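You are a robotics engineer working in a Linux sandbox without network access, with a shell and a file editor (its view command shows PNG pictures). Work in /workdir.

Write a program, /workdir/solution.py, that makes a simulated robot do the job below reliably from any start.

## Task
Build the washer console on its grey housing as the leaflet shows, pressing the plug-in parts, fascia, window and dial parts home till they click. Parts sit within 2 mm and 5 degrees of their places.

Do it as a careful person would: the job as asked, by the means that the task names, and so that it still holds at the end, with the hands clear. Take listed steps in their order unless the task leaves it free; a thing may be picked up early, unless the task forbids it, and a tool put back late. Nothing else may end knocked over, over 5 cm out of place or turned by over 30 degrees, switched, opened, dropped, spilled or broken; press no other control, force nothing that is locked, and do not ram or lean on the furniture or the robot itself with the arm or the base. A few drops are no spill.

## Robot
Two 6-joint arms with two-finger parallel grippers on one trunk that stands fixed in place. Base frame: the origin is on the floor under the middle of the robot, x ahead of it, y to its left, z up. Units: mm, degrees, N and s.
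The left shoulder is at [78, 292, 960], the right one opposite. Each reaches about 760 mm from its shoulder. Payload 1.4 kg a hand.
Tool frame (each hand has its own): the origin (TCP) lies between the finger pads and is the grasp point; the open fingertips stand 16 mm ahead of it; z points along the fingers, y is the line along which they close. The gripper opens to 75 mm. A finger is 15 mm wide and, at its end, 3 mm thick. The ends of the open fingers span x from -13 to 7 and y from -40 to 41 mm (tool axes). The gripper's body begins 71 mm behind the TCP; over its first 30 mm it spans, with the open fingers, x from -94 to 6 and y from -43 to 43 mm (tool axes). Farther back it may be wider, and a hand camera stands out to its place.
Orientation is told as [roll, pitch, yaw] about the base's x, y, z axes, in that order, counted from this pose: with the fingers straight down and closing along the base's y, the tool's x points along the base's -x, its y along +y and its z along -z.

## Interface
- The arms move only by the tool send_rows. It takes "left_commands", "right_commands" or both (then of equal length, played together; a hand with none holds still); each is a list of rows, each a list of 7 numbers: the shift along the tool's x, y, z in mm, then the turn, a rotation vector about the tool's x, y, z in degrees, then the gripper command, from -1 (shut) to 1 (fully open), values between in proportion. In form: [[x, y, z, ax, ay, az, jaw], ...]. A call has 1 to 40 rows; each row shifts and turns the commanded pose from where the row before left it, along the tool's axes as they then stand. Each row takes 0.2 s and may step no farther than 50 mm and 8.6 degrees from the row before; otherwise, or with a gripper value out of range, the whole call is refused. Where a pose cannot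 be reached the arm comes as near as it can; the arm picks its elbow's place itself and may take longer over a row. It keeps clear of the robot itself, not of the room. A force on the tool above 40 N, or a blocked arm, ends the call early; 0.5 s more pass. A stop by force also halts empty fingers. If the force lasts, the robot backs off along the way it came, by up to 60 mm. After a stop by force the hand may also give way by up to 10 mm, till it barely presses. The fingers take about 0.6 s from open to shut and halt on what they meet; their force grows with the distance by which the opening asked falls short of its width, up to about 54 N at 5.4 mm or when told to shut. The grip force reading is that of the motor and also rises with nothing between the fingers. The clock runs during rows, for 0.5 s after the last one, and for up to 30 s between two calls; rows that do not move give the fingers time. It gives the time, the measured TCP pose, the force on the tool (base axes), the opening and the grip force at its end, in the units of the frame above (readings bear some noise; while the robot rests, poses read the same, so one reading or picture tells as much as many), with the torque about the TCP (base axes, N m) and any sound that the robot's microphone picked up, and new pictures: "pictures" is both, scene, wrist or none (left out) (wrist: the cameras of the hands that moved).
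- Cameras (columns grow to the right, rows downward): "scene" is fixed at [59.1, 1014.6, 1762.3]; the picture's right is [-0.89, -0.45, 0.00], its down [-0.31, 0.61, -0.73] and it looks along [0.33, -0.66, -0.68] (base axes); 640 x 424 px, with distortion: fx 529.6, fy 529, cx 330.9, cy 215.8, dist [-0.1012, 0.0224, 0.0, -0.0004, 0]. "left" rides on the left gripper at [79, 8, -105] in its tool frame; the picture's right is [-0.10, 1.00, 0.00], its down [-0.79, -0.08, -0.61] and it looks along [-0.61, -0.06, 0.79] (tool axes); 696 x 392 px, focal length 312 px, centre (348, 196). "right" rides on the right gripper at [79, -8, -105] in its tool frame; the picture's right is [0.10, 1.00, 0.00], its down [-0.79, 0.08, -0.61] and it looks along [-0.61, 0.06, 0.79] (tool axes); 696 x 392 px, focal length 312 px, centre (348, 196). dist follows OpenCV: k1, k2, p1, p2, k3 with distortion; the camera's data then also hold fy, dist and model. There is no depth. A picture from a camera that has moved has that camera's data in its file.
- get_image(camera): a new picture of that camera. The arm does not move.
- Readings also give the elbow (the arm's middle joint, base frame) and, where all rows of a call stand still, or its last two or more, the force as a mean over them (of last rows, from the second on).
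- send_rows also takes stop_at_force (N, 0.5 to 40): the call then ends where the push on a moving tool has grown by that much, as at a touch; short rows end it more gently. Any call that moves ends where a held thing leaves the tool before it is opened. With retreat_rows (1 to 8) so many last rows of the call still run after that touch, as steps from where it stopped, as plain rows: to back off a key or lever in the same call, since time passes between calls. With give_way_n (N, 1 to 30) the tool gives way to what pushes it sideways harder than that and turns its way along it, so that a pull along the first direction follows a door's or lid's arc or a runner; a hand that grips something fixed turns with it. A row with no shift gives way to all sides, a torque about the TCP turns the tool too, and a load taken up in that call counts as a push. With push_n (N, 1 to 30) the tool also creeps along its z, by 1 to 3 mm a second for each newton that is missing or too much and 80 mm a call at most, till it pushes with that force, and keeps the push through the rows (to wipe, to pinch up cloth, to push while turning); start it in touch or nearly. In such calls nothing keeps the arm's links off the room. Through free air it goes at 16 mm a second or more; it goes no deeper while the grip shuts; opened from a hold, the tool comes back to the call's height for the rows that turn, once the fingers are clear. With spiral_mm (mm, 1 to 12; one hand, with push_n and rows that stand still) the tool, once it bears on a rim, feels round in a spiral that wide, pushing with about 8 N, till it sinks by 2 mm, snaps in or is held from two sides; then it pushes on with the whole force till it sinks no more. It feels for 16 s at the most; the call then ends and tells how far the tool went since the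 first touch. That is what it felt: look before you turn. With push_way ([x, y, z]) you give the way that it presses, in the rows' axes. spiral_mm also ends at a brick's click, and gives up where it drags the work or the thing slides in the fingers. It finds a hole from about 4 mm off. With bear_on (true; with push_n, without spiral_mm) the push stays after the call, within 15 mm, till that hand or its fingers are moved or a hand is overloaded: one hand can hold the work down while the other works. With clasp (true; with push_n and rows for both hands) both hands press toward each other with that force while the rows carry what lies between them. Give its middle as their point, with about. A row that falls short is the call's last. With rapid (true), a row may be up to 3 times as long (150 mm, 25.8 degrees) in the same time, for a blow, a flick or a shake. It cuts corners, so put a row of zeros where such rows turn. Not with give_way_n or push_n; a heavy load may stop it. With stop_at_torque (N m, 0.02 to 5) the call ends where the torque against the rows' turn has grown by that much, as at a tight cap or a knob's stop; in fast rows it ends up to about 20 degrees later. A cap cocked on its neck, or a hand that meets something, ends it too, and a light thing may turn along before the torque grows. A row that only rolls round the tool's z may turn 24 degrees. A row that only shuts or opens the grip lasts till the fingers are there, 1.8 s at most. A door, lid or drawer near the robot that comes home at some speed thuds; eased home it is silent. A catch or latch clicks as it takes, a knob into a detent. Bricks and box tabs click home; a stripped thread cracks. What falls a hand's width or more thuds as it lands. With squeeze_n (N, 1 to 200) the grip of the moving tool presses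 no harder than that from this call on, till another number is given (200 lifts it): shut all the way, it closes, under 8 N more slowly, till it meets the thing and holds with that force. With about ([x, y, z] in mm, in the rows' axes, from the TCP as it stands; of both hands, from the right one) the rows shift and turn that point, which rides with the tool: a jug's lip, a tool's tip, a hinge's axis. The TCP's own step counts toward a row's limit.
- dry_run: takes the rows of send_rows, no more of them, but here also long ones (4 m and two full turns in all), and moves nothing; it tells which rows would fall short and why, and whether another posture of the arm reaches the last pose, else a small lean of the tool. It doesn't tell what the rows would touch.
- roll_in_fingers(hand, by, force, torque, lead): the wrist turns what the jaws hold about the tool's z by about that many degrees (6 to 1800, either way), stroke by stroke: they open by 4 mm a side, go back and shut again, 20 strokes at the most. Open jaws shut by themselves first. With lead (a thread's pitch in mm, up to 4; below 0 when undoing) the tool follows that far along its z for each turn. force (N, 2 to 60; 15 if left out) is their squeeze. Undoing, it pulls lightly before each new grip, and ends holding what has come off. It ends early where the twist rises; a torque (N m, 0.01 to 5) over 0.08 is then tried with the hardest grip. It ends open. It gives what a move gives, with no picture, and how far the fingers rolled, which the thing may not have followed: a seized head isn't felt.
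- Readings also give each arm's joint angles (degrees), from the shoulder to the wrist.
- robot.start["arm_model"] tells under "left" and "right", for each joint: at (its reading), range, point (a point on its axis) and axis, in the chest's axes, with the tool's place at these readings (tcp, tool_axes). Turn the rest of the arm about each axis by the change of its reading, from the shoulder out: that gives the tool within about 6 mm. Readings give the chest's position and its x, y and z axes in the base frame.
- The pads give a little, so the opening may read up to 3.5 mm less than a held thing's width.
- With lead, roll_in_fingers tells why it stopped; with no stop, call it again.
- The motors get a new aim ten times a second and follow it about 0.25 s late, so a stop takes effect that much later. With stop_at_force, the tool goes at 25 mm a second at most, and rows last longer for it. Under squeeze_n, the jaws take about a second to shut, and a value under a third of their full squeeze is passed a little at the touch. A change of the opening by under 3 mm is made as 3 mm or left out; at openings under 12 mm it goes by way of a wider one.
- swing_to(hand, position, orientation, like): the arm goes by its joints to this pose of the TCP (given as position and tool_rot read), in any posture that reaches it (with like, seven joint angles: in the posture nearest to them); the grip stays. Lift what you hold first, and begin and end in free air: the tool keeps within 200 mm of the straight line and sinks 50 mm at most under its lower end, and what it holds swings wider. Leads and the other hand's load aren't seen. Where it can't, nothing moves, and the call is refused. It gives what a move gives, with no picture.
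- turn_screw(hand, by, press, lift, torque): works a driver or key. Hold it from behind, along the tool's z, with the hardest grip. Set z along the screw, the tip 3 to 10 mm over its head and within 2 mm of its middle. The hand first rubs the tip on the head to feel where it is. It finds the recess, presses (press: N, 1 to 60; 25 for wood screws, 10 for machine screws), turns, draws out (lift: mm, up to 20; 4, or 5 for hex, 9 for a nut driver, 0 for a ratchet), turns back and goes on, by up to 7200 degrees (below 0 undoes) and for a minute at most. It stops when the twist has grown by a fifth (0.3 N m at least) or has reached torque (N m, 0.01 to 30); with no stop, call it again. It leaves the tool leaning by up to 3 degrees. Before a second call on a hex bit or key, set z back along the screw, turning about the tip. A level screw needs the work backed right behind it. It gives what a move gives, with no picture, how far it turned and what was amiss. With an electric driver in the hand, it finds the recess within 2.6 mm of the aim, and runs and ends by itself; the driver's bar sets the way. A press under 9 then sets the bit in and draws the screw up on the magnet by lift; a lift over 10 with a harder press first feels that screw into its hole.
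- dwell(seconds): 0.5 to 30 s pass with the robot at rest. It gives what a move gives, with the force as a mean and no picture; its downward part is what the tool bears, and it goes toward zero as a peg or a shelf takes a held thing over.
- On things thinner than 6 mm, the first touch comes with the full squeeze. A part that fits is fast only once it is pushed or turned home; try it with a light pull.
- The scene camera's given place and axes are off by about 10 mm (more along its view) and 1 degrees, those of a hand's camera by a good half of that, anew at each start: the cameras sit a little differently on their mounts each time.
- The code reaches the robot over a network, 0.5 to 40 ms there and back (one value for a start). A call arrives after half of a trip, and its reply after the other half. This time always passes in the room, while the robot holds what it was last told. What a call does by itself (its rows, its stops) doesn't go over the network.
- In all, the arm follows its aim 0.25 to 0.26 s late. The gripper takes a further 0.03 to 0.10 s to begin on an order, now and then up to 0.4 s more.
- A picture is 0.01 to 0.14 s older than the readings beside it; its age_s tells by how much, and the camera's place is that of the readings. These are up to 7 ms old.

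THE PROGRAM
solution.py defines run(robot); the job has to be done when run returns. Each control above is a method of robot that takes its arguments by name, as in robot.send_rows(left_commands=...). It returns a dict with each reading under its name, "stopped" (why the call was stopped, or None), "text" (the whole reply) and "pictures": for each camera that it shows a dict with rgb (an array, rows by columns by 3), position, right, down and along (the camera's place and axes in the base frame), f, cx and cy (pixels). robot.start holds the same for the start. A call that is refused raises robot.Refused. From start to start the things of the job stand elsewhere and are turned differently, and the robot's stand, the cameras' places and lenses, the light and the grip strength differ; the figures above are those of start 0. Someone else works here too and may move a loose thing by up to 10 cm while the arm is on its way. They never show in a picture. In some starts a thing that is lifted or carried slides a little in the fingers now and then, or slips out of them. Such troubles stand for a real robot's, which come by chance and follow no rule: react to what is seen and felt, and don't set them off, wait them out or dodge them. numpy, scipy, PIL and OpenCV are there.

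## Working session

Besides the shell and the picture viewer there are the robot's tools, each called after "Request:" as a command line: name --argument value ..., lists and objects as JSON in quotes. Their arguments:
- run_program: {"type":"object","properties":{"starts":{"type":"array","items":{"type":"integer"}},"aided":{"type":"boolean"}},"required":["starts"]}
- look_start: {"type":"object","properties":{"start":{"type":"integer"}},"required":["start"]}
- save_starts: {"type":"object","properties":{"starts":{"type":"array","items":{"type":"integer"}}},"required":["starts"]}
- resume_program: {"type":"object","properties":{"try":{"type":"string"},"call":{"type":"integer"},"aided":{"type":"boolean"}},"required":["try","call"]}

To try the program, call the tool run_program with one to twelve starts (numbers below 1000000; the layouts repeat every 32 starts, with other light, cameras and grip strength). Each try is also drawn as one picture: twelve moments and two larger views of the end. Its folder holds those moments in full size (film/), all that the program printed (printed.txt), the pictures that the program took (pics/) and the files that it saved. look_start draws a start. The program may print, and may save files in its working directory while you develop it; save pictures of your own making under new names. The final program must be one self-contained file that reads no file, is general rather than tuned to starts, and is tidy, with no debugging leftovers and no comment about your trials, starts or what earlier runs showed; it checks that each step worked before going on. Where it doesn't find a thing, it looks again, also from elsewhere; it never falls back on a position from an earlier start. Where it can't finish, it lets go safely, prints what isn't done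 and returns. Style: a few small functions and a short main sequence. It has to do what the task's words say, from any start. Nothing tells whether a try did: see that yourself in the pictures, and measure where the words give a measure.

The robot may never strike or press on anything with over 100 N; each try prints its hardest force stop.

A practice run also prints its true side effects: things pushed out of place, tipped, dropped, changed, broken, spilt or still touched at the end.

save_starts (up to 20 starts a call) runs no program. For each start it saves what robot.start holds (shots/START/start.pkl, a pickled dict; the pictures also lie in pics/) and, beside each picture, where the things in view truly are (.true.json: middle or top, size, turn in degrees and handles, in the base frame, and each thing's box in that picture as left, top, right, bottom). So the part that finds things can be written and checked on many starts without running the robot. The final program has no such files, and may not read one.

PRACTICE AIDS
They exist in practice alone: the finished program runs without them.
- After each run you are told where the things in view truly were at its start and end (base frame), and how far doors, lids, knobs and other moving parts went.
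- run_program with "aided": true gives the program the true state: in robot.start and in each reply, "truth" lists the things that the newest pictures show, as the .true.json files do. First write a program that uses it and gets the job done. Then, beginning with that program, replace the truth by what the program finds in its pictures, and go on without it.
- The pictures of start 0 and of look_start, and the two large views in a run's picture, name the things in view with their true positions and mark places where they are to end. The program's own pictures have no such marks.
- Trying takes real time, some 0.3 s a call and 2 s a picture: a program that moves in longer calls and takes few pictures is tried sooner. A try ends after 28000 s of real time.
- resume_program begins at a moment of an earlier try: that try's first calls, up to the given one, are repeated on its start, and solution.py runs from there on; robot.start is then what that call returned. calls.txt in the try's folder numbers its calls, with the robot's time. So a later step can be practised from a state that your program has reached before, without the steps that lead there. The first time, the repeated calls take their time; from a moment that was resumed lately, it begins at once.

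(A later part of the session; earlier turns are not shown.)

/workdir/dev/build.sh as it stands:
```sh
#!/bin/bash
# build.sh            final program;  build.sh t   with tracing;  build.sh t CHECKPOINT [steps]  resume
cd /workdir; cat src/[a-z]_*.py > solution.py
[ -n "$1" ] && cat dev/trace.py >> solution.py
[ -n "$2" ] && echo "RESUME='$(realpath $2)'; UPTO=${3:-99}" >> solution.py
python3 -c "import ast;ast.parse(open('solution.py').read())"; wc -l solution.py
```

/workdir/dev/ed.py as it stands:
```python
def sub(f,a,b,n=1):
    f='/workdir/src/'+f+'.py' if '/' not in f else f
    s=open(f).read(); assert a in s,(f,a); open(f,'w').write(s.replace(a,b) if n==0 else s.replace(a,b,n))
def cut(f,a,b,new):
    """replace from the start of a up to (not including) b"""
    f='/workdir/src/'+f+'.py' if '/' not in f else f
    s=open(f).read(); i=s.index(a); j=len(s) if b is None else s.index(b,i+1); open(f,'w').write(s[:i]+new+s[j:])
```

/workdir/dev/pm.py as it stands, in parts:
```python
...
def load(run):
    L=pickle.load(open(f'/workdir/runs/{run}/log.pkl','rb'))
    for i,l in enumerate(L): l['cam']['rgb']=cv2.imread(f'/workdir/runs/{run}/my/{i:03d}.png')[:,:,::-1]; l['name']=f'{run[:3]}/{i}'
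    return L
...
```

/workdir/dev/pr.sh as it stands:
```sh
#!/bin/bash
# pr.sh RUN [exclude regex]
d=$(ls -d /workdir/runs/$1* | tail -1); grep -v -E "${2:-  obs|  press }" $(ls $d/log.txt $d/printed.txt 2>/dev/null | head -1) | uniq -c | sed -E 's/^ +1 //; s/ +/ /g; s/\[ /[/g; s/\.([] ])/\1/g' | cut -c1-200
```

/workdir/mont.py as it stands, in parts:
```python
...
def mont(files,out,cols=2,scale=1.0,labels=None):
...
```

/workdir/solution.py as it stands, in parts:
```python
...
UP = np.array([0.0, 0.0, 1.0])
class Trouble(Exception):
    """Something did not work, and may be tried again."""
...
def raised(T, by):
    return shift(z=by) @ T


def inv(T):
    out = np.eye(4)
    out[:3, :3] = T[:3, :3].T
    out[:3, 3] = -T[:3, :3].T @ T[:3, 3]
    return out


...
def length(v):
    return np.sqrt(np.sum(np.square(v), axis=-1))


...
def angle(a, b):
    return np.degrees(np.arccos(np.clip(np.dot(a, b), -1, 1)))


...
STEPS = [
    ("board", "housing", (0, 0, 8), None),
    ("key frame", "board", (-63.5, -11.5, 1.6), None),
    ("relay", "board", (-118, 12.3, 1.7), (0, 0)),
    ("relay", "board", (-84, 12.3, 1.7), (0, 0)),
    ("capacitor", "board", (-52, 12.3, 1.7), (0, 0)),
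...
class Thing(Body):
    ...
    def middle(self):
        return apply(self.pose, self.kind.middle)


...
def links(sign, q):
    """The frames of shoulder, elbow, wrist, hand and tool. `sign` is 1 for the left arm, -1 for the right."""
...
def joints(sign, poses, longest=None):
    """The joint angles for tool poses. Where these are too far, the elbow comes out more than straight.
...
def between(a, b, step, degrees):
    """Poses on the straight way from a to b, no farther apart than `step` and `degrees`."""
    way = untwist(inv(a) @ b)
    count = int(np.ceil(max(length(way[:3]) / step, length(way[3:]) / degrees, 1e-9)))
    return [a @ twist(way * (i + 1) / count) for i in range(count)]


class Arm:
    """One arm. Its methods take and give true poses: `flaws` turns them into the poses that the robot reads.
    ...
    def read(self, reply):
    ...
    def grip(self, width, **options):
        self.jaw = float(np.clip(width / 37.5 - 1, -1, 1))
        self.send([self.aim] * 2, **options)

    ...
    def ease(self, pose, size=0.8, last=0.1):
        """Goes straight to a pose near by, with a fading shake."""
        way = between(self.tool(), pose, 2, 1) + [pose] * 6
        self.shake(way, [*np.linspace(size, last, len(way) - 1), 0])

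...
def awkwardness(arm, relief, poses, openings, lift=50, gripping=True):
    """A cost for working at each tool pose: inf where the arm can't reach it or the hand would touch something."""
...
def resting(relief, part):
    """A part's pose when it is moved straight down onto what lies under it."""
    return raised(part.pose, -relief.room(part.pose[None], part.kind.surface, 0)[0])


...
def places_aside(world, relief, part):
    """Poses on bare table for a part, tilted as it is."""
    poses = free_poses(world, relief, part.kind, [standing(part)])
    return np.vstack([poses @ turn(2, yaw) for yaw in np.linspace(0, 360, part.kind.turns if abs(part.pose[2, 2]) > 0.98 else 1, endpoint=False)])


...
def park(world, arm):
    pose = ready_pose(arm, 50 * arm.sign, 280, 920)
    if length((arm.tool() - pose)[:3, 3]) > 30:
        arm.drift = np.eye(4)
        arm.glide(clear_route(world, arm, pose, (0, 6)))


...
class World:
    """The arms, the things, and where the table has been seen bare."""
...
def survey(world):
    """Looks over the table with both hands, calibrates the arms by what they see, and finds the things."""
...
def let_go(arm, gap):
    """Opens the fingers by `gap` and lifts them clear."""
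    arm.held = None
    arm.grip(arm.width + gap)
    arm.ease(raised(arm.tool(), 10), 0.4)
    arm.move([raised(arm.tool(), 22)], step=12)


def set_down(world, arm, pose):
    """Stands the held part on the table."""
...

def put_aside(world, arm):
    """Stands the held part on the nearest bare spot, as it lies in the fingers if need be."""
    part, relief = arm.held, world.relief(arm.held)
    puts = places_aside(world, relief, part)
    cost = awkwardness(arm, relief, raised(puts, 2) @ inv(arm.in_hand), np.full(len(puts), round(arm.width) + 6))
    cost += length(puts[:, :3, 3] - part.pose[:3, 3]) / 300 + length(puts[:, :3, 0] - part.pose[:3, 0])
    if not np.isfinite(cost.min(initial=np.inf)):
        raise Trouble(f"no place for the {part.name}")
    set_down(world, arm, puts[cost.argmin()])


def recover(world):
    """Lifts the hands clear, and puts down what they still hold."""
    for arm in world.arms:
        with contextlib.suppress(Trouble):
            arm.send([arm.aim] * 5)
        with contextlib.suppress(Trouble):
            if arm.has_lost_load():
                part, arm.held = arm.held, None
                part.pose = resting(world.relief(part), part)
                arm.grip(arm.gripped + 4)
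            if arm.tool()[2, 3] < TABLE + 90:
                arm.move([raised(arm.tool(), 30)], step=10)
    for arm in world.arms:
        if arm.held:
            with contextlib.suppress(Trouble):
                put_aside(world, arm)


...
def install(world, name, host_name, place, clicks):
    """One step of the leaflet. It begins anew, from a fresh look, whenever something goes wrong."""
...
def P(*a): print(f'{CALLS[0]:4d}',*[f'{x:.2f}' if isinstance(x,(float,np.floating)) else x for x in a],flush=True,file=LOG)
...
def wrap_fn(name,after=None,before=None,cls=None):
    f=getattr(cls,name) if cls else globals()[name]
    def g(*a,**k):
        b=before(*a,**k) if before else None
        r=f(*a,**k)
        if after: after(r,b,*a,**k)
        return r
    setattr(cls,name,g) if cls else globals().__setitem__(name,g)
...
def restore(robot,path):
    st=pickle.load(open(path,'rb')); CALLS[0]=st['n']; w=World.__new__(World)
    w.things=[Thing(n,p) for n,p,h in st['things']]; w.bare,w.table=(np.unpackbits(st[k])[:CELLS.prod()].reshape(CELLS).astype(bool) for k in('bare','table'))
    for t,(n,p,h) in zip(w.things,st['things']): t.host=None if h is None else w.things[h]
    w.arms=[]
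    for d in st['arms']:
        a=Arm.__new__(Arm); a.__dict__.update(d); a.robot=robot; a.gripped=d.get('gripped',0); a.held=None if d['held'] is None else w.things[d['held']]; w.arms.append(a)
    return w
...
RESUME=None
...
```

```bash
cd /workdir; python3 - <<'E'
import sys; sys.path.insert(0,'dev')
from ed import *
cut('k_work','def put_aside','def recover','''def put_aside(world, arm):
    """Stands the held part on a bare spot near by, as it lies in the fingers; failing that, on what is under it."""
    part, relief = arm.held, world.relief(arm.held)
    puts = places_aside(world, relief, part)
    cost = awkwardness(arm, relief, raised(puts, 2) @ inv(arm.in_hand), np.full(len(puts), round(arm.width) + 6))
    cost += length(puts[:, :3, 3] - part.pose[:3, 3]) / 300 + length(puts[:, :3, 0] - part.pose[:3, 0])
    for _ in range(5):
        if np.isfinite(cost.min(initial=np.inf)):
            put = puts[cost.argmin()]
            cost[length(puts[:, :3, 3] - put[:3, 3]) < 60] = np.inf
            with contextlib.suppress(Trouble):
                return set_down(world, arm, put)
    arm.ease(resting(relief, part) @ inv(arm.in_hand), 0.4)
    let_go(arm, 9)


''')
E
cat > dev/droptest.py <<'E'
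# dev only: lets each part fall once during its first carry, to exercise the recovery
ALIAS={'console housing':'housing','circuit board':'board','console fascia':'fascia','film capacitor':'capacitor','time display':'display','selector rotor':'rotor','display window':'window','dial bezel':'bezel','programme grip':'knob','centre cap':'cap','trim holder':'dial tray','parts holder':'plug tray'}
DROPPED=[]; RNG=np.random.default_rng(); ONLY=None
_glide=Arm.glide
def glide(self,poses):
    if not self.held or self.held in DROPPED or (ONLY and self.held.name not in ONLY): return _glide(self,poses)
    aims=[aim for a,b in itertools.pairwise([self.aim,*map(self.as_told,poses)]) for aim in between(a,b,38,7.6)][:35]
    angles=joints(self.sign,np.array([self.aim]*2+aims+[aims[-1]]*2))
    aims=[links(self.sign,q)[-1] for q in ndimage.convolve1d(angles,np.array([1,2,3,2,1])/9,axis=0,mode='nearest')]
    way=np.cumsum([0]+[length((a-b)[:3,3]) for a,b in itertools.pairwise(aims)])
    k=max(1,int(np.searchsorted(way,RNG.uniform(0,way[-1])))-1); aims=aims[:k+2]
    rows=self.rows(aims)
    for r in rows[k:]: r[6]=float(np.clip((self.width+12)/37.5-1,-1,1))
    self.read(self.robot.send_rows(**{self.side+'_commands':rows})); self.aim=self.told
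    DROPPED.append(self.held); P('DROP',self.held.name,f'row {k} of {len(way)} at',self.held.middle().round(),f'tilt {angle(self.held.pose[:3,2],UP):.0f}')
    self.grip(0)
    raise Trouble('dropped')
Arm.glide=glide
def _truth(r,b,w,t):
    tr=[x for a in w.arms for x in (getattr(a,'seen',None) or []) if ALIAS.get(x['name'],x['name'].replace(' push',''))==t.name]
    if tr and t in DROPPED:
        x=min(tr,key=lambda x:length(t.middle()-x['centre'])); P('  truth',x['centre'],'yaw',x.get('yaw'),'tilt',x.get('tilt'))
wrap_fn('find_again',_truth,lambda w,t:[setattr(a,'seen',[]) for a in w.arms])
wrap_fn('look',lambda r,b,a,*x,**k:setattr(a,'seen',getattr(a,'seen',[])+(a.reply.get('truth') or [])),cls=Arm)
def _steps(w,steps):
    for step in steps:
        try: install(w,*step)
        except Lost as e:
            P('LOST',step[0],e); NOTES.append(f'LOST {step[0]}'); recover(w)
            if step[0] in('board','fascia'): break
    for a in w.arms*2:
        with contextlib.suppress(Trouble): park(w,a)
def _run(robot):
    w=World(robot); survey(w); _steps(w,STEPS)
def _resume(spy):
    w=restore(spy,RESUME); _steps(w,STEPS[sum(t.host is not None for t in w.things):][:UPTO])
E
dev/build.sh t; cat dev/droptest.py >> solution.py; python3 -c "
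import pickle
st=pickle.load(open('/workdir/shots/1/start.pkl','rb')); print(st.keys())"; python3 - <<'E'
import pickle,glob
f=sorted(glob.glob('/workdir/runs/03[12]*/log.pkl'))[0]
st,L=pickle.load(open(f,'rb')); print(st['truth'][:2])
E
df -h /workdir | tail -1
```

```text
2252 solution.py
dict_keys(['stopped', 'text', 'clock', 'left_position', 'left_tool_rot', 'left_contact_force', 'left_wrist_torque', 'left_grip_width', 'left_grip_force', 'left_joint angles', 'left_elbow', 'right_position', 'right_tool_rot', 'right_contact_force', 'right_wrist_torque', 'right_grip_width', 'right_grip_force', 'right_joint angles', 'right_elbow', 'chest position', 'chest axes', 'pictures', 'arm_model'])
[{'name': 'console housing', 'centre': [465.0, -86.0, 749.0], 'size': [294.0, 60.0, 18.0], 'yaw': -91.0, 'tilt': 0, 'foot_top_z': [740.0, 758.0]}, {'name': 'circuit board', 'centre': [379.0, -108.0, 763.0], 'size': [281.0, 47.0, 22.0], 'yaw': -95.0, 'tilt': 0, 'foot_top_z': [752.0, 774.0]}]
/dev/vda        252G  7.0G   75G   9% /
```

Request:
run_program --starts '[21,23,25]' --aided true

```text
start 21: the program ran to its end; ended at 465 s after 196 calls; force stops 0; side effects: none; picture: runs/054_start21/film.png
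truly, at the start (base frame, mm): console housing middle [515.0, 109.0, 749.0], turned -88.0 degrees; circuit board middle [372.0, 114.0, 763.0], turned -88.0 degrees; key frame middle [716.0, 422.0, 746.0], turned 1.0 degrees; red push key middle [355.0, -61.0, 755.0], turned -89.0 degrees; blue push key middle [310.0, 311.0, 755.0], turned 56.0 degrees; grey push key middle [408.0, 329.0, 755.0], turned -144.0 degrees; grey push key middle [398.0, -52.0, 755.0], turned 67.0 degrees; grey push key middle [409.0, 292.0, 755.0], turned -51.0 degrees; green push key middle [366.0, 297.0, 755.0], turned 79.0 degrees; light ring middle [705.0, 162.0, 751.0], turned 42.0 degrees; console fascia middle [605.0, 100.0, 756.0], turned -90.0 degrees; relay middle [435.0, 75.0, 747.0], turned 144.0 degrees; relay middle [305.0, 5.0, 747.0], turned 152.0 degrees; film capacitor middle [304.0, 185.0, 745.0], turned 70.0 degrees; buzzer middle [316.0, 272.0, 748.0], turned 107.0 degrees; time display middle [479.0, 511.0, 746.0], turned -66.0 degrees
truly, at the end (base frame, mm): console housing middle [515.0, 109.0, 749.0], turned -88.0 degrees; circuit board middle [474.0, 106.0, 762.0], turned -86.0 degrees; key frame middle [716.0, 422.0, 746.0], turned 1.0 degrees; red push key middle [355.0, -61.0, 755.0], turned -89.0 degrees; blue push key middle [310.0, 311.0, 755.0], turned 56.0 degrees; grey push key middle [398.0, -52.0, 755.0], turned 67.0 degrees; light ring middle [705.0, 162.0, 751.0], turned 42.0 degrees; console fascia middle [605.0, 100.0, 756.0], turned -90.0 degrees; relay middle [435.0, 75.0, 747.0], turned 144.0 degrees; relay middle [305.0, 5.0, 747.0], turned 152.0 degrees; film capacitor middle [304.0, 185.0, 745.0], turned 70.0 degrees; time display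 middle [479.0, 511.0, 746.0], turned -66.0 degrees; selector rotor middle [687.0, -40.0, 750.0], turned -171.0 degrees; display window middle [588.0, -201.0, 754.0], turned -85.0 degrees; dial bezel middle [432.0, -246.0, 745.0], turned -28.0 degrees; programme grip middle [719.0, -204.0, 749.0], turned -179.0 degrees
cpu 144 real 317 mem 701; 100 the board has slipped out; 101 the board has slipped out; LOST board

start 23: the program ran to its end; ended at 6084 s after 2717 calls; force stops 0; side effects: none; picture: runs/054_start23/film.png
truly, at the start (base frame, mm): console housing middle [402.0, -70.0, 749.0], turned -86.0 degrees; circuit board middle [314.0, -87.0, 763.0], turned -93.0 degrees; key frame middle [343.0, 344.0, 746.0], turned -160.0 degrees; red push key middle [206.0, -75.0, 755.0], turned 108.0 degrees; blue push key middle [280.0, 157.0, 755.0], turned -69.0 degrees; grey push key middle [211.0, 59.0, 755.0], turned -35.0 degrees; grey push key middle [248.0, 123.0, 755.0], turned -136.0 degrees; grey push key middle [248.0, -219.0, 755.0], turned 159.0 degrees; green push key middle [589.0, -114.0, 755.0], turned -25.0 degrees; light ring middle [503.0, -122.0, 751.0], turned 46.0 degrees; console fascia middle [560.0, 113.0, 756.0], turned -98.0 degrees; relay middle [477.0, 71.0, 747.0], turned -165.0 degrees; relay middle [318.0, 155.0, 747.0], turned 9.0 degrees; film capacitor middle [483.0, 206.0, 745.0], turned -92.0 degrees; buzzer middle [311.0, 111.0, 748.0], turned 140.0 degrees; time display middle [589.0, 307.0, 746.0], turned 73.0 degrees
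truly, at the end (base frame, mm): console housing middle [423.0, -27.0, 749.0], turned -89.0 degrees; grey push key middle [411.0, 4.0, 768.0], turned -176.0 degrees; grey push key middle [410.0, 46.0, 768.0], turned 78.0 degrees; grey push key middle [411.0, 25.0, 768.0], turned 102.0 degrees; green push key middle [412.0, -17.0, 768.0], turned -126.0 degrees; light ring middle [425.0, -137.0, 761.0], turned 54.0 degrees; console fascia middle [423.0, -27.0, 761.0], turned -89.0 degrees; time display middle [424.0, -73.0, 764.0], turned -89.0 degrees; display window middle [424.0, -73.0, 779.0], turned -89.0 degrees; dial bezel middle [425.0, -137.0, 779.0], turned -138.0 degrees; programme grip middle [425.0, -137.0, 794.0], turned 121.0 degrees; centre cap middle [425.0, -137.0, 806.0], turned -116.0 degrees; trim holder middle [417.0, -333.0, 746.0], turned -85.0 degrees; red tape gun middle [379.0, 854.0, 769.0], turned 10.0 degrees
cpu 876 real 3539 mem 637; 20 the grey key has slid too far in the fingers; 1974 the green key has slipped out; 1976 the green key has slipped out; 2104 the fascia has slipped out; 2105 the fascia has slipped out; 2174 the housing has moved; 2213 the fascia has moved; 2245 stopped in row 16 (left hand): the held thing left the tool; the commanded pose is now the measured one; 2246 the fascia has slipped out; 2273 the fascia has moved; 2361 the window has slipped out; 2363 the window has slipped out; 2447 the bezel has slipped out; 2449 the bezel has slipped out; 2478 the bezel is not in the fingers; 2562 the knob has slipped out; 2564 the knob has slipped out; 2650 the cap has slipped out; 2652 the cap has slipped out

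start 25: the program ran to its end; ended at 5804 s after 2575 calls; force stops 0; side effects: none; picture: runs/054_start25/film.png
truly, at the start (base frame, mm): console housing middle [510.0, -27.0, 749.0], turned -90.0 degrees; circuit board middle [415.0, -48.0, 763.0], turned -85.0 degrees; key frame middle [697.0, 247.0, 746.0], turned -164.0 degrees; red push key middle [440.0, 239.0, 755.0], turned 147.0 degrees; blue push key middle [309.0, -276.0, 755.0], turned 172.0 degrees; grey push key middle [334.0, -119.0, 755.0], turned -100.0 degrees; grey push key middle [305.0, -383.0, 755.0], turned 100.0 degrees; grey push key middle [304.0, 46.0, 755.0], turned 81.0 degrees; green push key middle [365.0, -232.0, 755.0], turned -99.0 degrees; light ring middle [531.0, -460.0, 751.0], turned 64.0 degrees; console fascia middle [595.0, -47.0, 756.0], turned -90.0 degrees; relay middle [314.0, 97.0, 747.0], turned -11.0 degrees; relay middle [333.0, 156.0, 747.0], turned -61.0 degrees; film capacitor middle [398.0, 123.0, 745.0], turned 70.0 degrees; buzzer middle [322.0, 219.0, 748.0], turned -114.0 degrees; time display middle [355.0, 312.0, 746.0], turned -48.0 degrees
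truly, at the end (base frame, mm): console housing middle [500.0, -42.0, 749.0], turned -88.0 degrees; circuit board middle [500.0, -42.0, 759.0], turned -89.0 degrees; red push key middle [486.0, 73.0, 768.0], turned -145.0 degrees; blue push key middle [486.0, 52.0, 768.0], turned 2.0 degrees; grey push key middle [487.0, 31.0, 768.0], turned 116.0 degrees; grey push key middle [487.0, 10.0, 768.0], turned 170.0 degrees; grey push key middle [487.0, -11.0, 768.0], turned 176.0 degrees; green push key middle [488.0, -32.0, 768.0], turned 9.0 degrees; light ring middle [502.0, -152.0, 761.0], turned -135.0 degrees; console fascia middle [500.0, -42.0, 761.0], turned -88.0 degrees; time display middle [501.0, -88.0, 764.0], turned -89.0 degrees; display window middle [501.0, -88.0, 779.0], turned -88.0 degrees; dial bezel middle [503.0, -152.0, 779.0], turned -62.0 degrees; programme grip middle [503.0, -152.0, 794.0], turned -6.0 degrees; centre cap middle [503.0, -152.0, 805.0], turned -15.0 degrees; trim holder middle [547.0, -310.0, 746.0], turned -83.0 degrees
cpu 900 real 3662 mem 654; ipped out; 1842 the fascia has slipped out; 1843 the fascia has slipped out; 1843 stopped in row 1 (right hand): the arm was blocked; the commanded pose is now the measured one; 1845 the fascia has slipped out; 1988 the window has slipped out; 1990 the window has slipped out; 2058 the window lies in its seat but has not clicked; poke window True; 2117 the bezel has slipped out; 2119 the bezel has slipped out; 2247 the bezel lies in its seat but has not clicked; 2287 the bezel has slid too far in the fingers; 2385 the knob has slipped out; 2387 the knob has slipped out; 2476 the cap has slipped out; 2478 the cap has slipped out; 2548 the cap lies in its seat but has not clicked; poke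 cap True
```

```bash
cd /workdir; dev/pr.sh 054_start21 | grep -v "clear way" | head -50; for s in 23 25; do echo; echo == $s; dev/pr.sh 054_start$s | grep -E "DROP|found|truth|DONE|LOST|TROUBLE|SWEEP|MOVE none|DRAG|put aside" | grep -v -E "clear way|slipped out|dropped" | awk '/DROP/{p=1} p{print} /DONE/{p=0}' | sed 's/cpu.*//' | cut -c1-110 > v/d$s.txt; wc -l v/d$s.txt; done; cat v/d23.txt
```

```text
 62 SURVEY unknown [] fascia [605 99 756] yaw -90 tilt 0 housing [515 108 748] yaw -88 tilt 0 board [372 114 763] yaw -88 tilt 0
 62 CHECKPOINT survey cpu 81 real 155 mem 623
 72 found board [372 114 763] yaw -88 tilt 0 moved 0.2 0 best 0.59
 82 found housing [514 108 749] yaw -88 tilt 0 moved 0.3 0 best 0.69
 82 MOVE board left w 22 cost 0.0 final leans 15 15
 86 there edges 0.64 share 0.86 moved [-0 0.6 -0.1]
 93 there edges 0.63 share 0.87 moved [0.1 -0.1 -0.2]
 95 shut 21.60
 97 taken w 21.60 in hand [-0.5 -0.1 -0.1 -0.1 -0.2 -0.2]
 99 DROP board row 8 of 17 at [483 102 808] tilt 0
 100 TROUBLE the board has slipped out
 101 TROUBLE the board has slipped out
 104 recovered
 182 SWEEP 18
 192 LOST board the board can't be found
 194 recovered

== 23
138 v/d23.txt

== 25
127 v/d25.txt
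 99 DROP board row 4 of 14 at [337 -79 801] tilt 0
 113 found board [311 -89 763] yaw -91 tilt 0 moved 28.5 0 best 0.51
 113 truth [312.0, -89.0, 763.0] yaw -90.00 tilt 0
 122 found board [311 -89 763] yaw -91 tilt 0 moved 0.6 0 best 0.61
 122 truth [312.0, -89.0, 763.0] yaw -90.00 tilt 0
 132 found housing [413 -69 749] yaw -87 tilt 0 moved 0.3 0 best 0.38
 234 TROUBLE the board does not go in
 238 put aside board
 259 found board [258 -486 751] yaw -117 tilt 0 moved 2.1 0 best 0.52
 259 truth [262.0, -485.0, 751.0] yaw -116.00 tilt 0
 268 found housing [414 -69 749] yaw -87 tilt 0 moved 0.6 0 best 0.40
 376 TROUBLE the board does not go in
 379 put aside board
 401 found board [260 -448 751] yaw -86 tilt 0 moved 0.5 1 best 0.51
 401 truth [264.0, -448.0, 751.0] yaw -86.00 tilt 0
 411 found housing [413 -43 749] yaw -87 tilt 0 moved 12.7 0 best 0.43
 445 CHECKPOINT DONE board 
 475 DROP key frame row 12 of 23 at [415 125 800] tilt 0
 499 found key frame [415 171 759] yaw 134 tilt 1 moved 46.6 1 best 0.30
 499 truth [414.0, 173.0, 759.0] yaw 134.00 tilt 0
 509 found key frame [415 171 759] yaw 134 tilt 0 moved 0.1 0 best 0.48
 509 truth [414.0, 173.0, 759.0] yaw 134.00 tilt 0
 549 CHECKPOINT DONE key frame 
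 578 DROP relay row 26 of 39 at [287 177 796] tilt 86
 593 found relay [283 178 747] yaw 100 tilt 90 moved 4.3 12 best 0.61
 593 truth [280.0, 178.0, 747.0] yaw 103.00 tilt 90
 629 found relay [381 449 747] yaw -78 tilt 90 moved 0.5 2 best 0.64
 629 truth [377.0, 450.0, 747.0] yaw -79.00 tilt 90
 663 found relay [380 450 747] yaw -150 tilt 90 moved 0.5 0 best 0.72
 663 truth [376.0, 452.0, 747.0] yaw -149.00 tilt 90
 699 CHECKPOINT DONE relay 
 729 DROP relay row 8 of 15 at [359 169 781] tilt 90
 744 found relay [398 142 760] yaw -175 tilt 90 moved 50.5 3 best 0.58
 744 truth [397.0, 144.0, 760.0] yaw -173.00 tilt 90
 754 found relay [398 142 760] yaw -174 tilt 90 moved 0.4 1 best 0.55
 754 truth [397.0, 144.0, 760.0] yaw -173.00 tilt 90
 791 CHECKPOINT DONE relay 
 820 DROP capacitor row 7 of 18 at [451 270 781] tilt 90
 835 found capacitor [471 234 759] yaw -102 tilt 90 moved 41.9 15 best 0.56
 835 truth [469.0, 235.0, 758.0] yaw -102.00 tilt 90
 845 found capacitor [471 233 758] yaw -103 tilt 90 moved 0.5 1 best 0.55
 845 truth [469.0, 235.0, 758.0] yaw -102.00 tilt 90
 881 found capacitor [382 348 745] yaw -179 tilt 90 moved 0.5 1 best 0.56
 881 truth [379.0, 349.0, 745.0] yaw -179.00 tilt 90
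 940 CHECKPOINT DONE capacitor 
 972 DROP buzzer row 4 of 15 at [368 67 792] tilt 0
 989 found buzzer [327 96 748] yaw -0 tilt 0 moved 50.5 0 best 0.61
 989 truth [327.0, 97.0, 748.0] yaw 145.00 tilt 0
 999 found buzzer [327 96 748] yaw -0 tilt 0 moved 0.2 0 best 0.53
 999 truth [327.0, 97.0, 748.0] yaw 145.00 tilt 0
1034 CHECKPOINT DONE buzzer 
1063 DROP display row 21 of 25 at [321 199 777] tilt 22
1078 found display [321 198 746] yaw 1 tilt 23 moved 0.9 0 best 0.66
1078 truth [319.0, 198.0, 746.0] yaw 2.00 tilt 22
1118 CHECKPOINT DONE display 
1150 DROP rotor row 16 of 25 at [447 46 817] tilt 48
1166 found rotor [413 14 769] yaw 12 tilt 107 moved 50.2 59 best 0.30
1166 truth [413.0, 15.0, 771.0] yaw -97.00 tilt 103
1176 found rotor [413 13 770] yaw 11 tilt 104 moved 1.6 4 best 0.38
1214 found rotor [527 -230 760] yaw 173 tilt 38 moved 2.1 4 best 0.42
1228 TROUBLE stopped in row 3 (right hand): the held thing left the tool; the commanded pose is now the measur
1242 found rotor [524 -239 761] yaw -0 tilt 0 moved 9.9 38 best 0.46
1280 CHECKPOINT DONE rotor 
1308 DROP light ring row 10 of 15 at [425 -142 818] tilt 0
1322 found light ring [423 -139 762] yaw -148 tilt 1 moved 15.9 1 best 0.38
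1322 truth [424.0, -138.0, 761.0] yaw 57.00 tilt 0
1360 CHECKPOINT DONE light ring 
1392 DROP red key row 6 of 20 at [304 -21 787] tilt 1
1408 found red key [264 -25 747] yaw -4 tilt 90 moved 40.6 89 best 0.46
1408 truth [264.0, -26.0, 747.0] yaw 176.00 tilt 90
1417 found red key [264 -25 747] yaw -4 tilt 90 moved 0.1 0 best 0.48
1417 truth [264.0, -26.0, 747.0] yaw 176.00 tilt 90
1457 found red key [226 -150 747] yaw -60 tilt 90 moved 1.1 0 best 0.43
1457 truth [226.0, -151.0, 747.0] yaw -60.00 tilt 90
1493 CHECKPOINT DONE red key 
1521 DROP blue key row 6 of 13 at [312 169 775] tilt 90
1535 found blue key [306 165 747] yaw 59 tilt 90 moved 7.4 163 best 0.36
1535 truth [304.0, 165.0, 747.0] yaw -121.00 tilt 90
1568 found blue key [332 335 747] yaw 29 tilt 90 moved 0.4 1 best 0.49
1568 truth [328.0, 336.0, 747.0] yaw 30.00 tilt 90
1603 CHECKPOINT DONE blue key 
1630 DROP grey key row 11 of 39 at [288 123 791] tilt 4
1648 found grey key [247 -219 754] yaw 31 tilt 2 moved 0.9 0 best 0.51
1664 DROP grey key row 11 of 19 at [408 23 817] tilt 1
1680 found grey key [212 59 754] yaw 0 tilt 0 moved 0.3 1 best 0.51
1696 DROP grey key row 14 of 23 at [378 37 824] tilt 1
1710 found grey key [300 117 747] yaw -106 tilt 90 moved 14.7 86 best 0.36
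1710 truth [297.0, 118.0, 747.0] yaw -106.00 tilt 90
1747 found grey key [334 336 747] yaw -175 tilt 90 moved 1.8 5 best 0.38
1747 truth [331.0, 337.0, 747.0] yaw -178.00 tilt 90
1781 CHECKPOINT DONE grey key 
1973 DROP green key row 7 of 16 at [456 -31 807] tilt 1
1988 found green key [491 -60 747] yaw -77 tilt 90 moved 50.9 91 best 0.38
1988 truth [492.0, -59.0, 747.0] yaw -76.00 tilt 90
1998 found green key [491 -61 747] yaw -77 tilt 90 moved 0.3 0 best 0.42
1998 truth [492.0, -59.0, 747.0] yaw -76.00 tilt 90
2036 found green key [498 -76 747] yaw -0 tilt 90 moved 4.0 0 best 0.41
2036 truth [498.0, -75.0, 747.0] yaw 0.00 tilt 90
2073 CHECKPOINT DONE green key 
2103 DROP fascia row 7 of 14 at [553 214 795] tilt 0
2117 found fascia [556 214 757] yaw -93 tilt 0 moved 3.8 0 best 0.41
2117 truth [553.0, 174.0, 756.0] yaw -93.00 tilt 0
2174 found housing [423 -29 749] yaw -90 tilt 0 moved 0.8 0 best 0.59
2174 TROUBLE the housing has moved
2176 put aside fascia
2199 found fascia [342 412 757] yaw 50 tilt 0 moved 66.4 25 best 0.56
2199 truth [338.0, 414.0, 756.0] yaw 50.00 tilt 0
2209 found fascia [341 413 757] yaw 50 tilt 0 moved 0.7 0 best 0.67
2209 truth [338.0, 414.0, 756.0] yaw 50.00 tilt 0
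2213 TROUBLE the fascia has moved
2226 found fascia [341 412 757] yaw 50 tilt 0 moved 0.5 0 best 0.70
2226 truth [338.0, 414.0, 756.0] yaw 50.00 tilt 0
2245 TROUBLE stopped in row 16 (left hand): the held thing left the tool; the commanded pose is now the measur
2259 found fascia [443 295 762] yaw -2 tilt 12 moved 72.9 12 best 0.54
2259 truth [441.0, 297.0, 763.0] yaw -2.00 tilt 13
2269 found fascia [443 295 762] yaw -2 tilt 12 moved 0.2 0 best 0.60
2269 truth [441.0, 297.0, 763.0] yaw -2.00 tilt 13
2273 TROUBLE the fascia has moved
2285 found fascia [443 295 762] yaw -2 tilt 12 moved 0.7 0 best 0.63
2285 truth [441.0, 297.0, 763.0] yaw -2.00 tilt 13
2328 CHECKPOINT DONE fascia 
2360 DROP window row 12 of 39 at [444 -270 795] tilt 1
2376 found window [444 -290 757] yaw 142 tilt 1 moved 19.4 2 best 0.52
2376 truth [445.0, -288.0, 757.0] yaw -37.00 tilt 0
2416 CHECKPOINT DONE window 
2446 DROP bezel row 8 of 39 at [509 -255 781] tilt 2
2462 found bezel [517 -265 745] yaw -0 tilt 0 moved 13.4 1 best 0.47
2478 TROUBLE the bezel is not in the fingers
2492 found bezel [515 -267 745] yaw -1 tilt 0 moved 2.6 0 best 0.43
2535 CHECKPOINT DONE bezel 
2561 DROP knob row 5 of 21 at [502 -299 791] tilt 2
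2575 found knob [508 -335 749] yaw -0 tilt 0 moved 37.6 2 best 0.60
2584 found knob [508 -336 749] yaw 1 tilt 0 moved 0.5 0 best 0.56
2623 CHECKPOINT DONE knob 
2649 DROP cap row 8 of 28 at [516 -299 795] tilt 3
2664 found cap [530 -324 745] yaw -1 tilt 0 moved 28.9 3 best 0.44
2674 found cap [530 -324 745] yaw -1 tilt 1 moved 0.4 0 best 0.40
2715 CHECKPOINT DONE cap 
```

View /workdir/runs/054_start21/film.png

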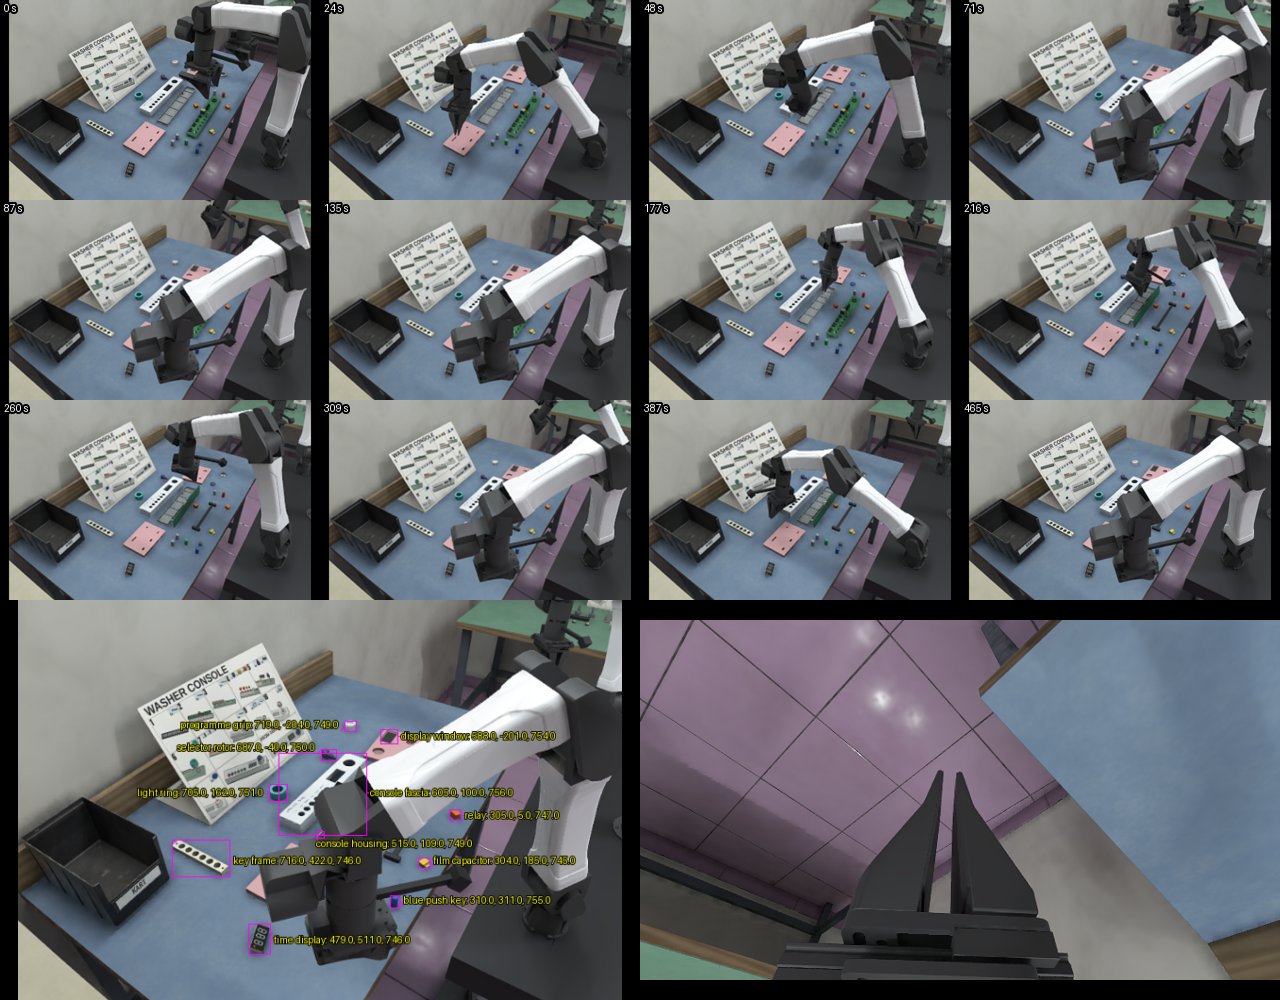

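```bash
cd /workdir; ls runs/054_start21/my | grep r.jpg | sed -n 10,24p | tr '\n' ' '; python3 - <<'E'
exec(open('/workdir/dev/lib.py').read())
fs=sorted(glob.glob('runs/054_start21/my/01[01]*r.jpg'))[:6]
mont([cv2.imread(f) for f in fs],'/workdir/v/a.png',2,1,[f[-9:] for f in fs])
E
cat v/d25.txt
```

```text
0107r.jpg 0111r.jpg 0114r.jpg 0118r.jpg 0121r.jpg 0124r.jpg 0129r.jpg 0132r.jpg 0135r.jpg 0138r.jpg 0141r.jpg 0144r.jpg 0147r.jpg 0150r.jpg 0153r.jpg  100 DROP board row 4 of 15 at [435 -39 801] tilt 0
 114 found board [412 -50 764] yaw -84 tilt 0 moved 28.4 1 best 0.54
 114 truth [412.0, -51.0, 763.0] yaw -84.00 tilt 0
 123 found board [412 -50 763] yaw -84 tilt 0 moved 0.5 0 best 0.56
 123 truth [412.0, -51.0, 763.0] yaw -84.00 tilt 0
 132 found housing [511 -26 748] yaw -90 tilt 0 moved 0.5 0 best 0.68
 171 CHECKPOINT DONE board 
 198 DROP key frame row 15 of 32 at [601 128 817] tilt 11
 213 found key frame [616 152 754] yaw 143 tilt 7 moved 43.3 8 best 0.64
 213 truth [616.0, 152.0, 754.0] yaw 144.00 tilt 7
 223 found key frame [616 152 754] yaw 144 tilt 7 moved 0.3 0 best 0.62
 223 truth [616.0, 152.0, 754.0] yaw 144.00 tilt 7
 260 found key frame [403 199 746] yaw 120 tilt 0 moved 1.7 0 best 0.66
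 260 truth [403.0, 198.0, 746.0] yaw 120.00 tilt 0
 302 CHECKPOINT DONE key frame 
 328 DROP relay row 8 of 16 at [318 36 798] tilt 90
 342 found relay [342 48 750] yaw 141 tilt 180 moved 27.8 90 best 0.59
 342 truth [343.0, 48.0, 750.0] yaw 141.00 tilt 180
 352 found relay [343 48 750] yaw 141 tilt 180 moved 0.7 0 best 0.61
 352 truth [343.0, 48.0, 750.0] yaw 141.00 tilt 180
 390 found relay [334 156 747] yaw -62 tilt 90 moved 2.1 2 best 0.61
 406 DROP relay row 9 of 37 at [333 127 781] tilt 91
 421 found relay [333 136 747] yaw -89 tilt 90 moved 8.8 10 best 0.57
 421 truth [333.0, 135.0, 747.0] yaw -89.00 tilt 90
 454 found relay [393 195 747] yaw -0 tilt 90 moved 0.4 0 best 0.67
 454 truth [391.0, 195.0, 747.0] yaw 0.00 tilt 90
 493 CHECKPOINT DONE relay 
 595 DROP capacitor row 22 of 31 at [431 136 770] tilt 90
 611 found capacitor [427 139 745] yaw -4 tilt 90 moved 6.1 9 best 0.64
 611 truth [427.0, 139.0, 745.0] yaw -4.00 tilt 90
 647 TROUBLE stopped in row 4 (left hand): the arm was blocked; the commanded pose is now the measured one
 651 CHECKPOINT DONE capacitor 
 679 DROP buzzer row 6 of 22 at [421 171 792] tilt 8
 694 found buzzer [380 199 748] yaw -0 tilt 0 moved 50.6 8 best 0.51
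 694 truth [379.0, 198.0, 748.0] yaw -103.00 tilt 0
 705 found buzzer [380 199 748] yaw -0 tilt 0 moved 0.3 0 best 0.48
 705 truth [379.0, 198.0, 748.0] yaw -103.00 tilt 0
 745 CHECKPOINT DONE buzzer 
 775 DROP display row 8 of 12 at [381 178 771] tilt 22
 790 found display [380 196 746] yaw -33 tilt 22 moved 18.1 1 best 0.67
 790 truth [380.0, 196.0, 746.0] yaw -33.00 tilt 22
 833 CHECKPOINT DONE display 
 862 DROP rotor row 5 of 26 at [336 -88 804] tilt 100
 877 found rotor [326 -76 750] yaw 83 tilt 107 moved 16.9 8 best 0.38
 877 truth [326.0, -77.0, 750.0] yaw 58.00 tilt 108
 914 found rotor [441 -223 760] yaw -2 tilt 38 moved 1.7 1 best 0.39
 914 truth [443.0, -224.0, 760.0] yaw -132.00 tilt 38
 960 CHECKPOINT DONE rotor 
 986 DROP light ring row 6 of 32 at [513 -399 783] tilt 2
1002 found light ring [517 -426 751] yaw 0 tilt 0 moved 30.1 2 best 0.31
1002 truth [518.0, -428.0, 751.0] yaw 42.00 tilt 0
1012 found light ring [517 -426 751] yaw 0 tilt 0 moved 0.6 0 best 0.44
1012 truth [518.0, -428.0, 751.0] yaw 42.00 tilt 0
1051 CHECKPOINT DONE light ring 
1082 DROP red key row 4 of 17 at [462 216 791] tilt 1
1097 found red key [442 238 754] yaw -0 tilt 0 moved 33.3 2 best 0.62
1097 truth [441.0, 238.0, 755.0] yaw 148.00 tilt 0
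1108 found red key [442 238 754] yaw -0 tilt 0 moved 0.1 0 best 0.61
1108 truth [441.0, 238.0, 755.0] yaw 148.00 tilt 0
1141 CHECKPOINT DONE red key 
1170 DROP blue key row 8 of 27 at [444 -189 808] tilt 5
1186 found blue key [421 -216 754] yaw -0 tilt 0 moved 35.0 6 best 0.58
1186 truth [422.0, -217.0, 755.0] yaw 169.00 tilt 0
1197 found blue key [421 -216 754] yaw 0 tilt 0 moved 0.3 0 best 0.52
1197 truth [422.0, -217.0, 755.0] yaw 169.00 tilt 0
1249 found blue key [506 66 768] yaw -166 tilt 2 moved 8.0 0 best 0.42
1249 truth [507.0, 66.0, 768.0] yaw 1.00 tilt 0
1289 CHECKPOINT DONE blue key 
1317 DROP grey key row 26 of 31 at [506 47 822] tilt 0
1333 found grey key [304 -382 754] yaw 19 tilt 1 moved 0.6 0 best 0.49
1349 DROP grey key row 13 of 30 at [494 -208 810] tilt 5
1364 found grey key [334 -117 754] yaw 0 tilt 0 moved 0.7 1 best 0.48
1383 DROP grey key row 3 of 16 at [386 -85 797] tilt 2
1400 found grey key [349 -108 754] yaw 0 tilt 0 moved 43.7 2 best 0.48
1400 truth [349.0, -109.0, 755.0] yaw -97.00 tilt 0
1410 found grey key [349 -108 754] yaw 0 tilt 0 moved 0.1 0 best 0.48
1410 truth [349.0, -109.0, 755.0] yaw -97.00 tilt 0
1436 TROUBLE the grey key has slid too far in the fingers
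1439 put aside grey key
1460 found grey key [439 126 754] yaw -92 tilt 1 moved 1.9 0 best 0.49
1460 truth [438.0, 125.0, 755.0] yaw -9.00 tilt 0
1485 TROUBLE the grey key has slid too far in the fingers
1487 put aside grey key
1512 found grey key [440 126 754] yaw -91 tilt 0 moved 1.3 0 best 0.51
1512 truth [439.0, 126.0, 755.0] yaw -54.00 tilt 0
1573 CHECKPOINT DONE grey key 
1739 DROP green key row 4 of 16 at [434 -164 800] tilt 2
1754 found green key [391 -210 754] yaw 0 tilt 0 moved 64.1 1 best 0.55
1754 truth [392.0, -211.0, 755.0] yaw -98.00 tilt 0
1765 found green key [391 -210 754] yaw 0 tilt 0 moved 0.4 0 best 0.51
1765 truth [392.0, -211.0, 755.0] yaw -98.00 tilt 0
1803 CHECKPOINT DONE green key 
1833 DROP fascia row 5 of 26 at [582 -66 830] tilt 3
1843 TROUBLE stopped in row 1 (right hand): the arm was blocked; the commanded pose is now the measured one
1858 found fascia [556 -60 762] yaw -91 tilt 13 moved 76.2 12 best 0.68
1858 truth [555.0, -60.0, 763.0] yaw -90.00 tilt 13
1869 found fascia [557 -59 762] yaw -91 tilt 13 moved 1.6 0 best 0.64
1869 truth [555.0, -60.0, 763.0] yaw -90.00 tilt 13
1903 found fascia [345 -187 757] yaw -90 tilt 0 moved 0.5 0 best 0.64
1903 truth [345.0, -188.0, 756.0] yaw -89.00 tilt 0
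1957 CHECKPOINT DONE fascia 
1987 DROP window row 9 of 20 at [548 -186 811] tilt 1
2010 found window [562 -247 758] yaw 94 tilt 0 moved 66.4 1 best 0.45
2021 found window [561 -248 757] yaw 94 tilt 0 moved 1.3 0 best 0.41
2058 TROUBLE the window lies in its seat but has not clicked
2072 found window [500 -88 780] yaw -89 tilt 1 moved 0.8 1 best 0.60
2072 truth [500.0, -88.0, 780.0] yaw -89.00 tilt 0
2087 CHECKPOINT DONE window 
2116 DROP bezel row 5 of 19 at [569 -6 806] tilt 3
2139 found bezel [622 -21 745] yaw -0 tilt 0 moved 56.4 3 best 0.47
2148 found bezel [620 -21 745] yaw -1 tilt 1 moved 1.6 1 best 0.54
2247 TROUBLE the bezel lies in its seat but has not clicked
2260 found bezel [507 -147 782] yaw -61 tilt 5 moved 4.4 5 best 0.39
2287 TROUBLE the bezel has slid too far in the fingers
2290 put aside bezel
2311 found bezel [332 -221 746] yaw 16 tilt 2 moved 2.1 1 best 0.55
2357 CHECKPOINT DONE bezel 
2384 DROP knob row 7 of 16 at [546 -166 821] tilt 1
2398 found knob [599 -183 749] yaw -0 tilt 0 moved 68.5 1 best 0.66
2408 found knob [599 -182 749] yaw -0 tilt 0 moved 0.8 0 best 0.45
2447 CHECKPOINT DONE knob 
2475 DROP cap row 6 of 21 at [436 -229 799] tilt 1
2499 found cap [422 -247 745] yaw 0 tilt 0 moved 23.4 1 best 0.32
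2509 found cap [422 -248 745] yaw -0 tilt 0 moved 1.0 0 best 0.37
2548 TROUBLE the cap lies in its seat but has not clicked
2560 found cap [503 -151 807] yaw -119 tilt 1 moved 1.3 0 best 0.33
2573 CHECKPOINT DONE cap 
```

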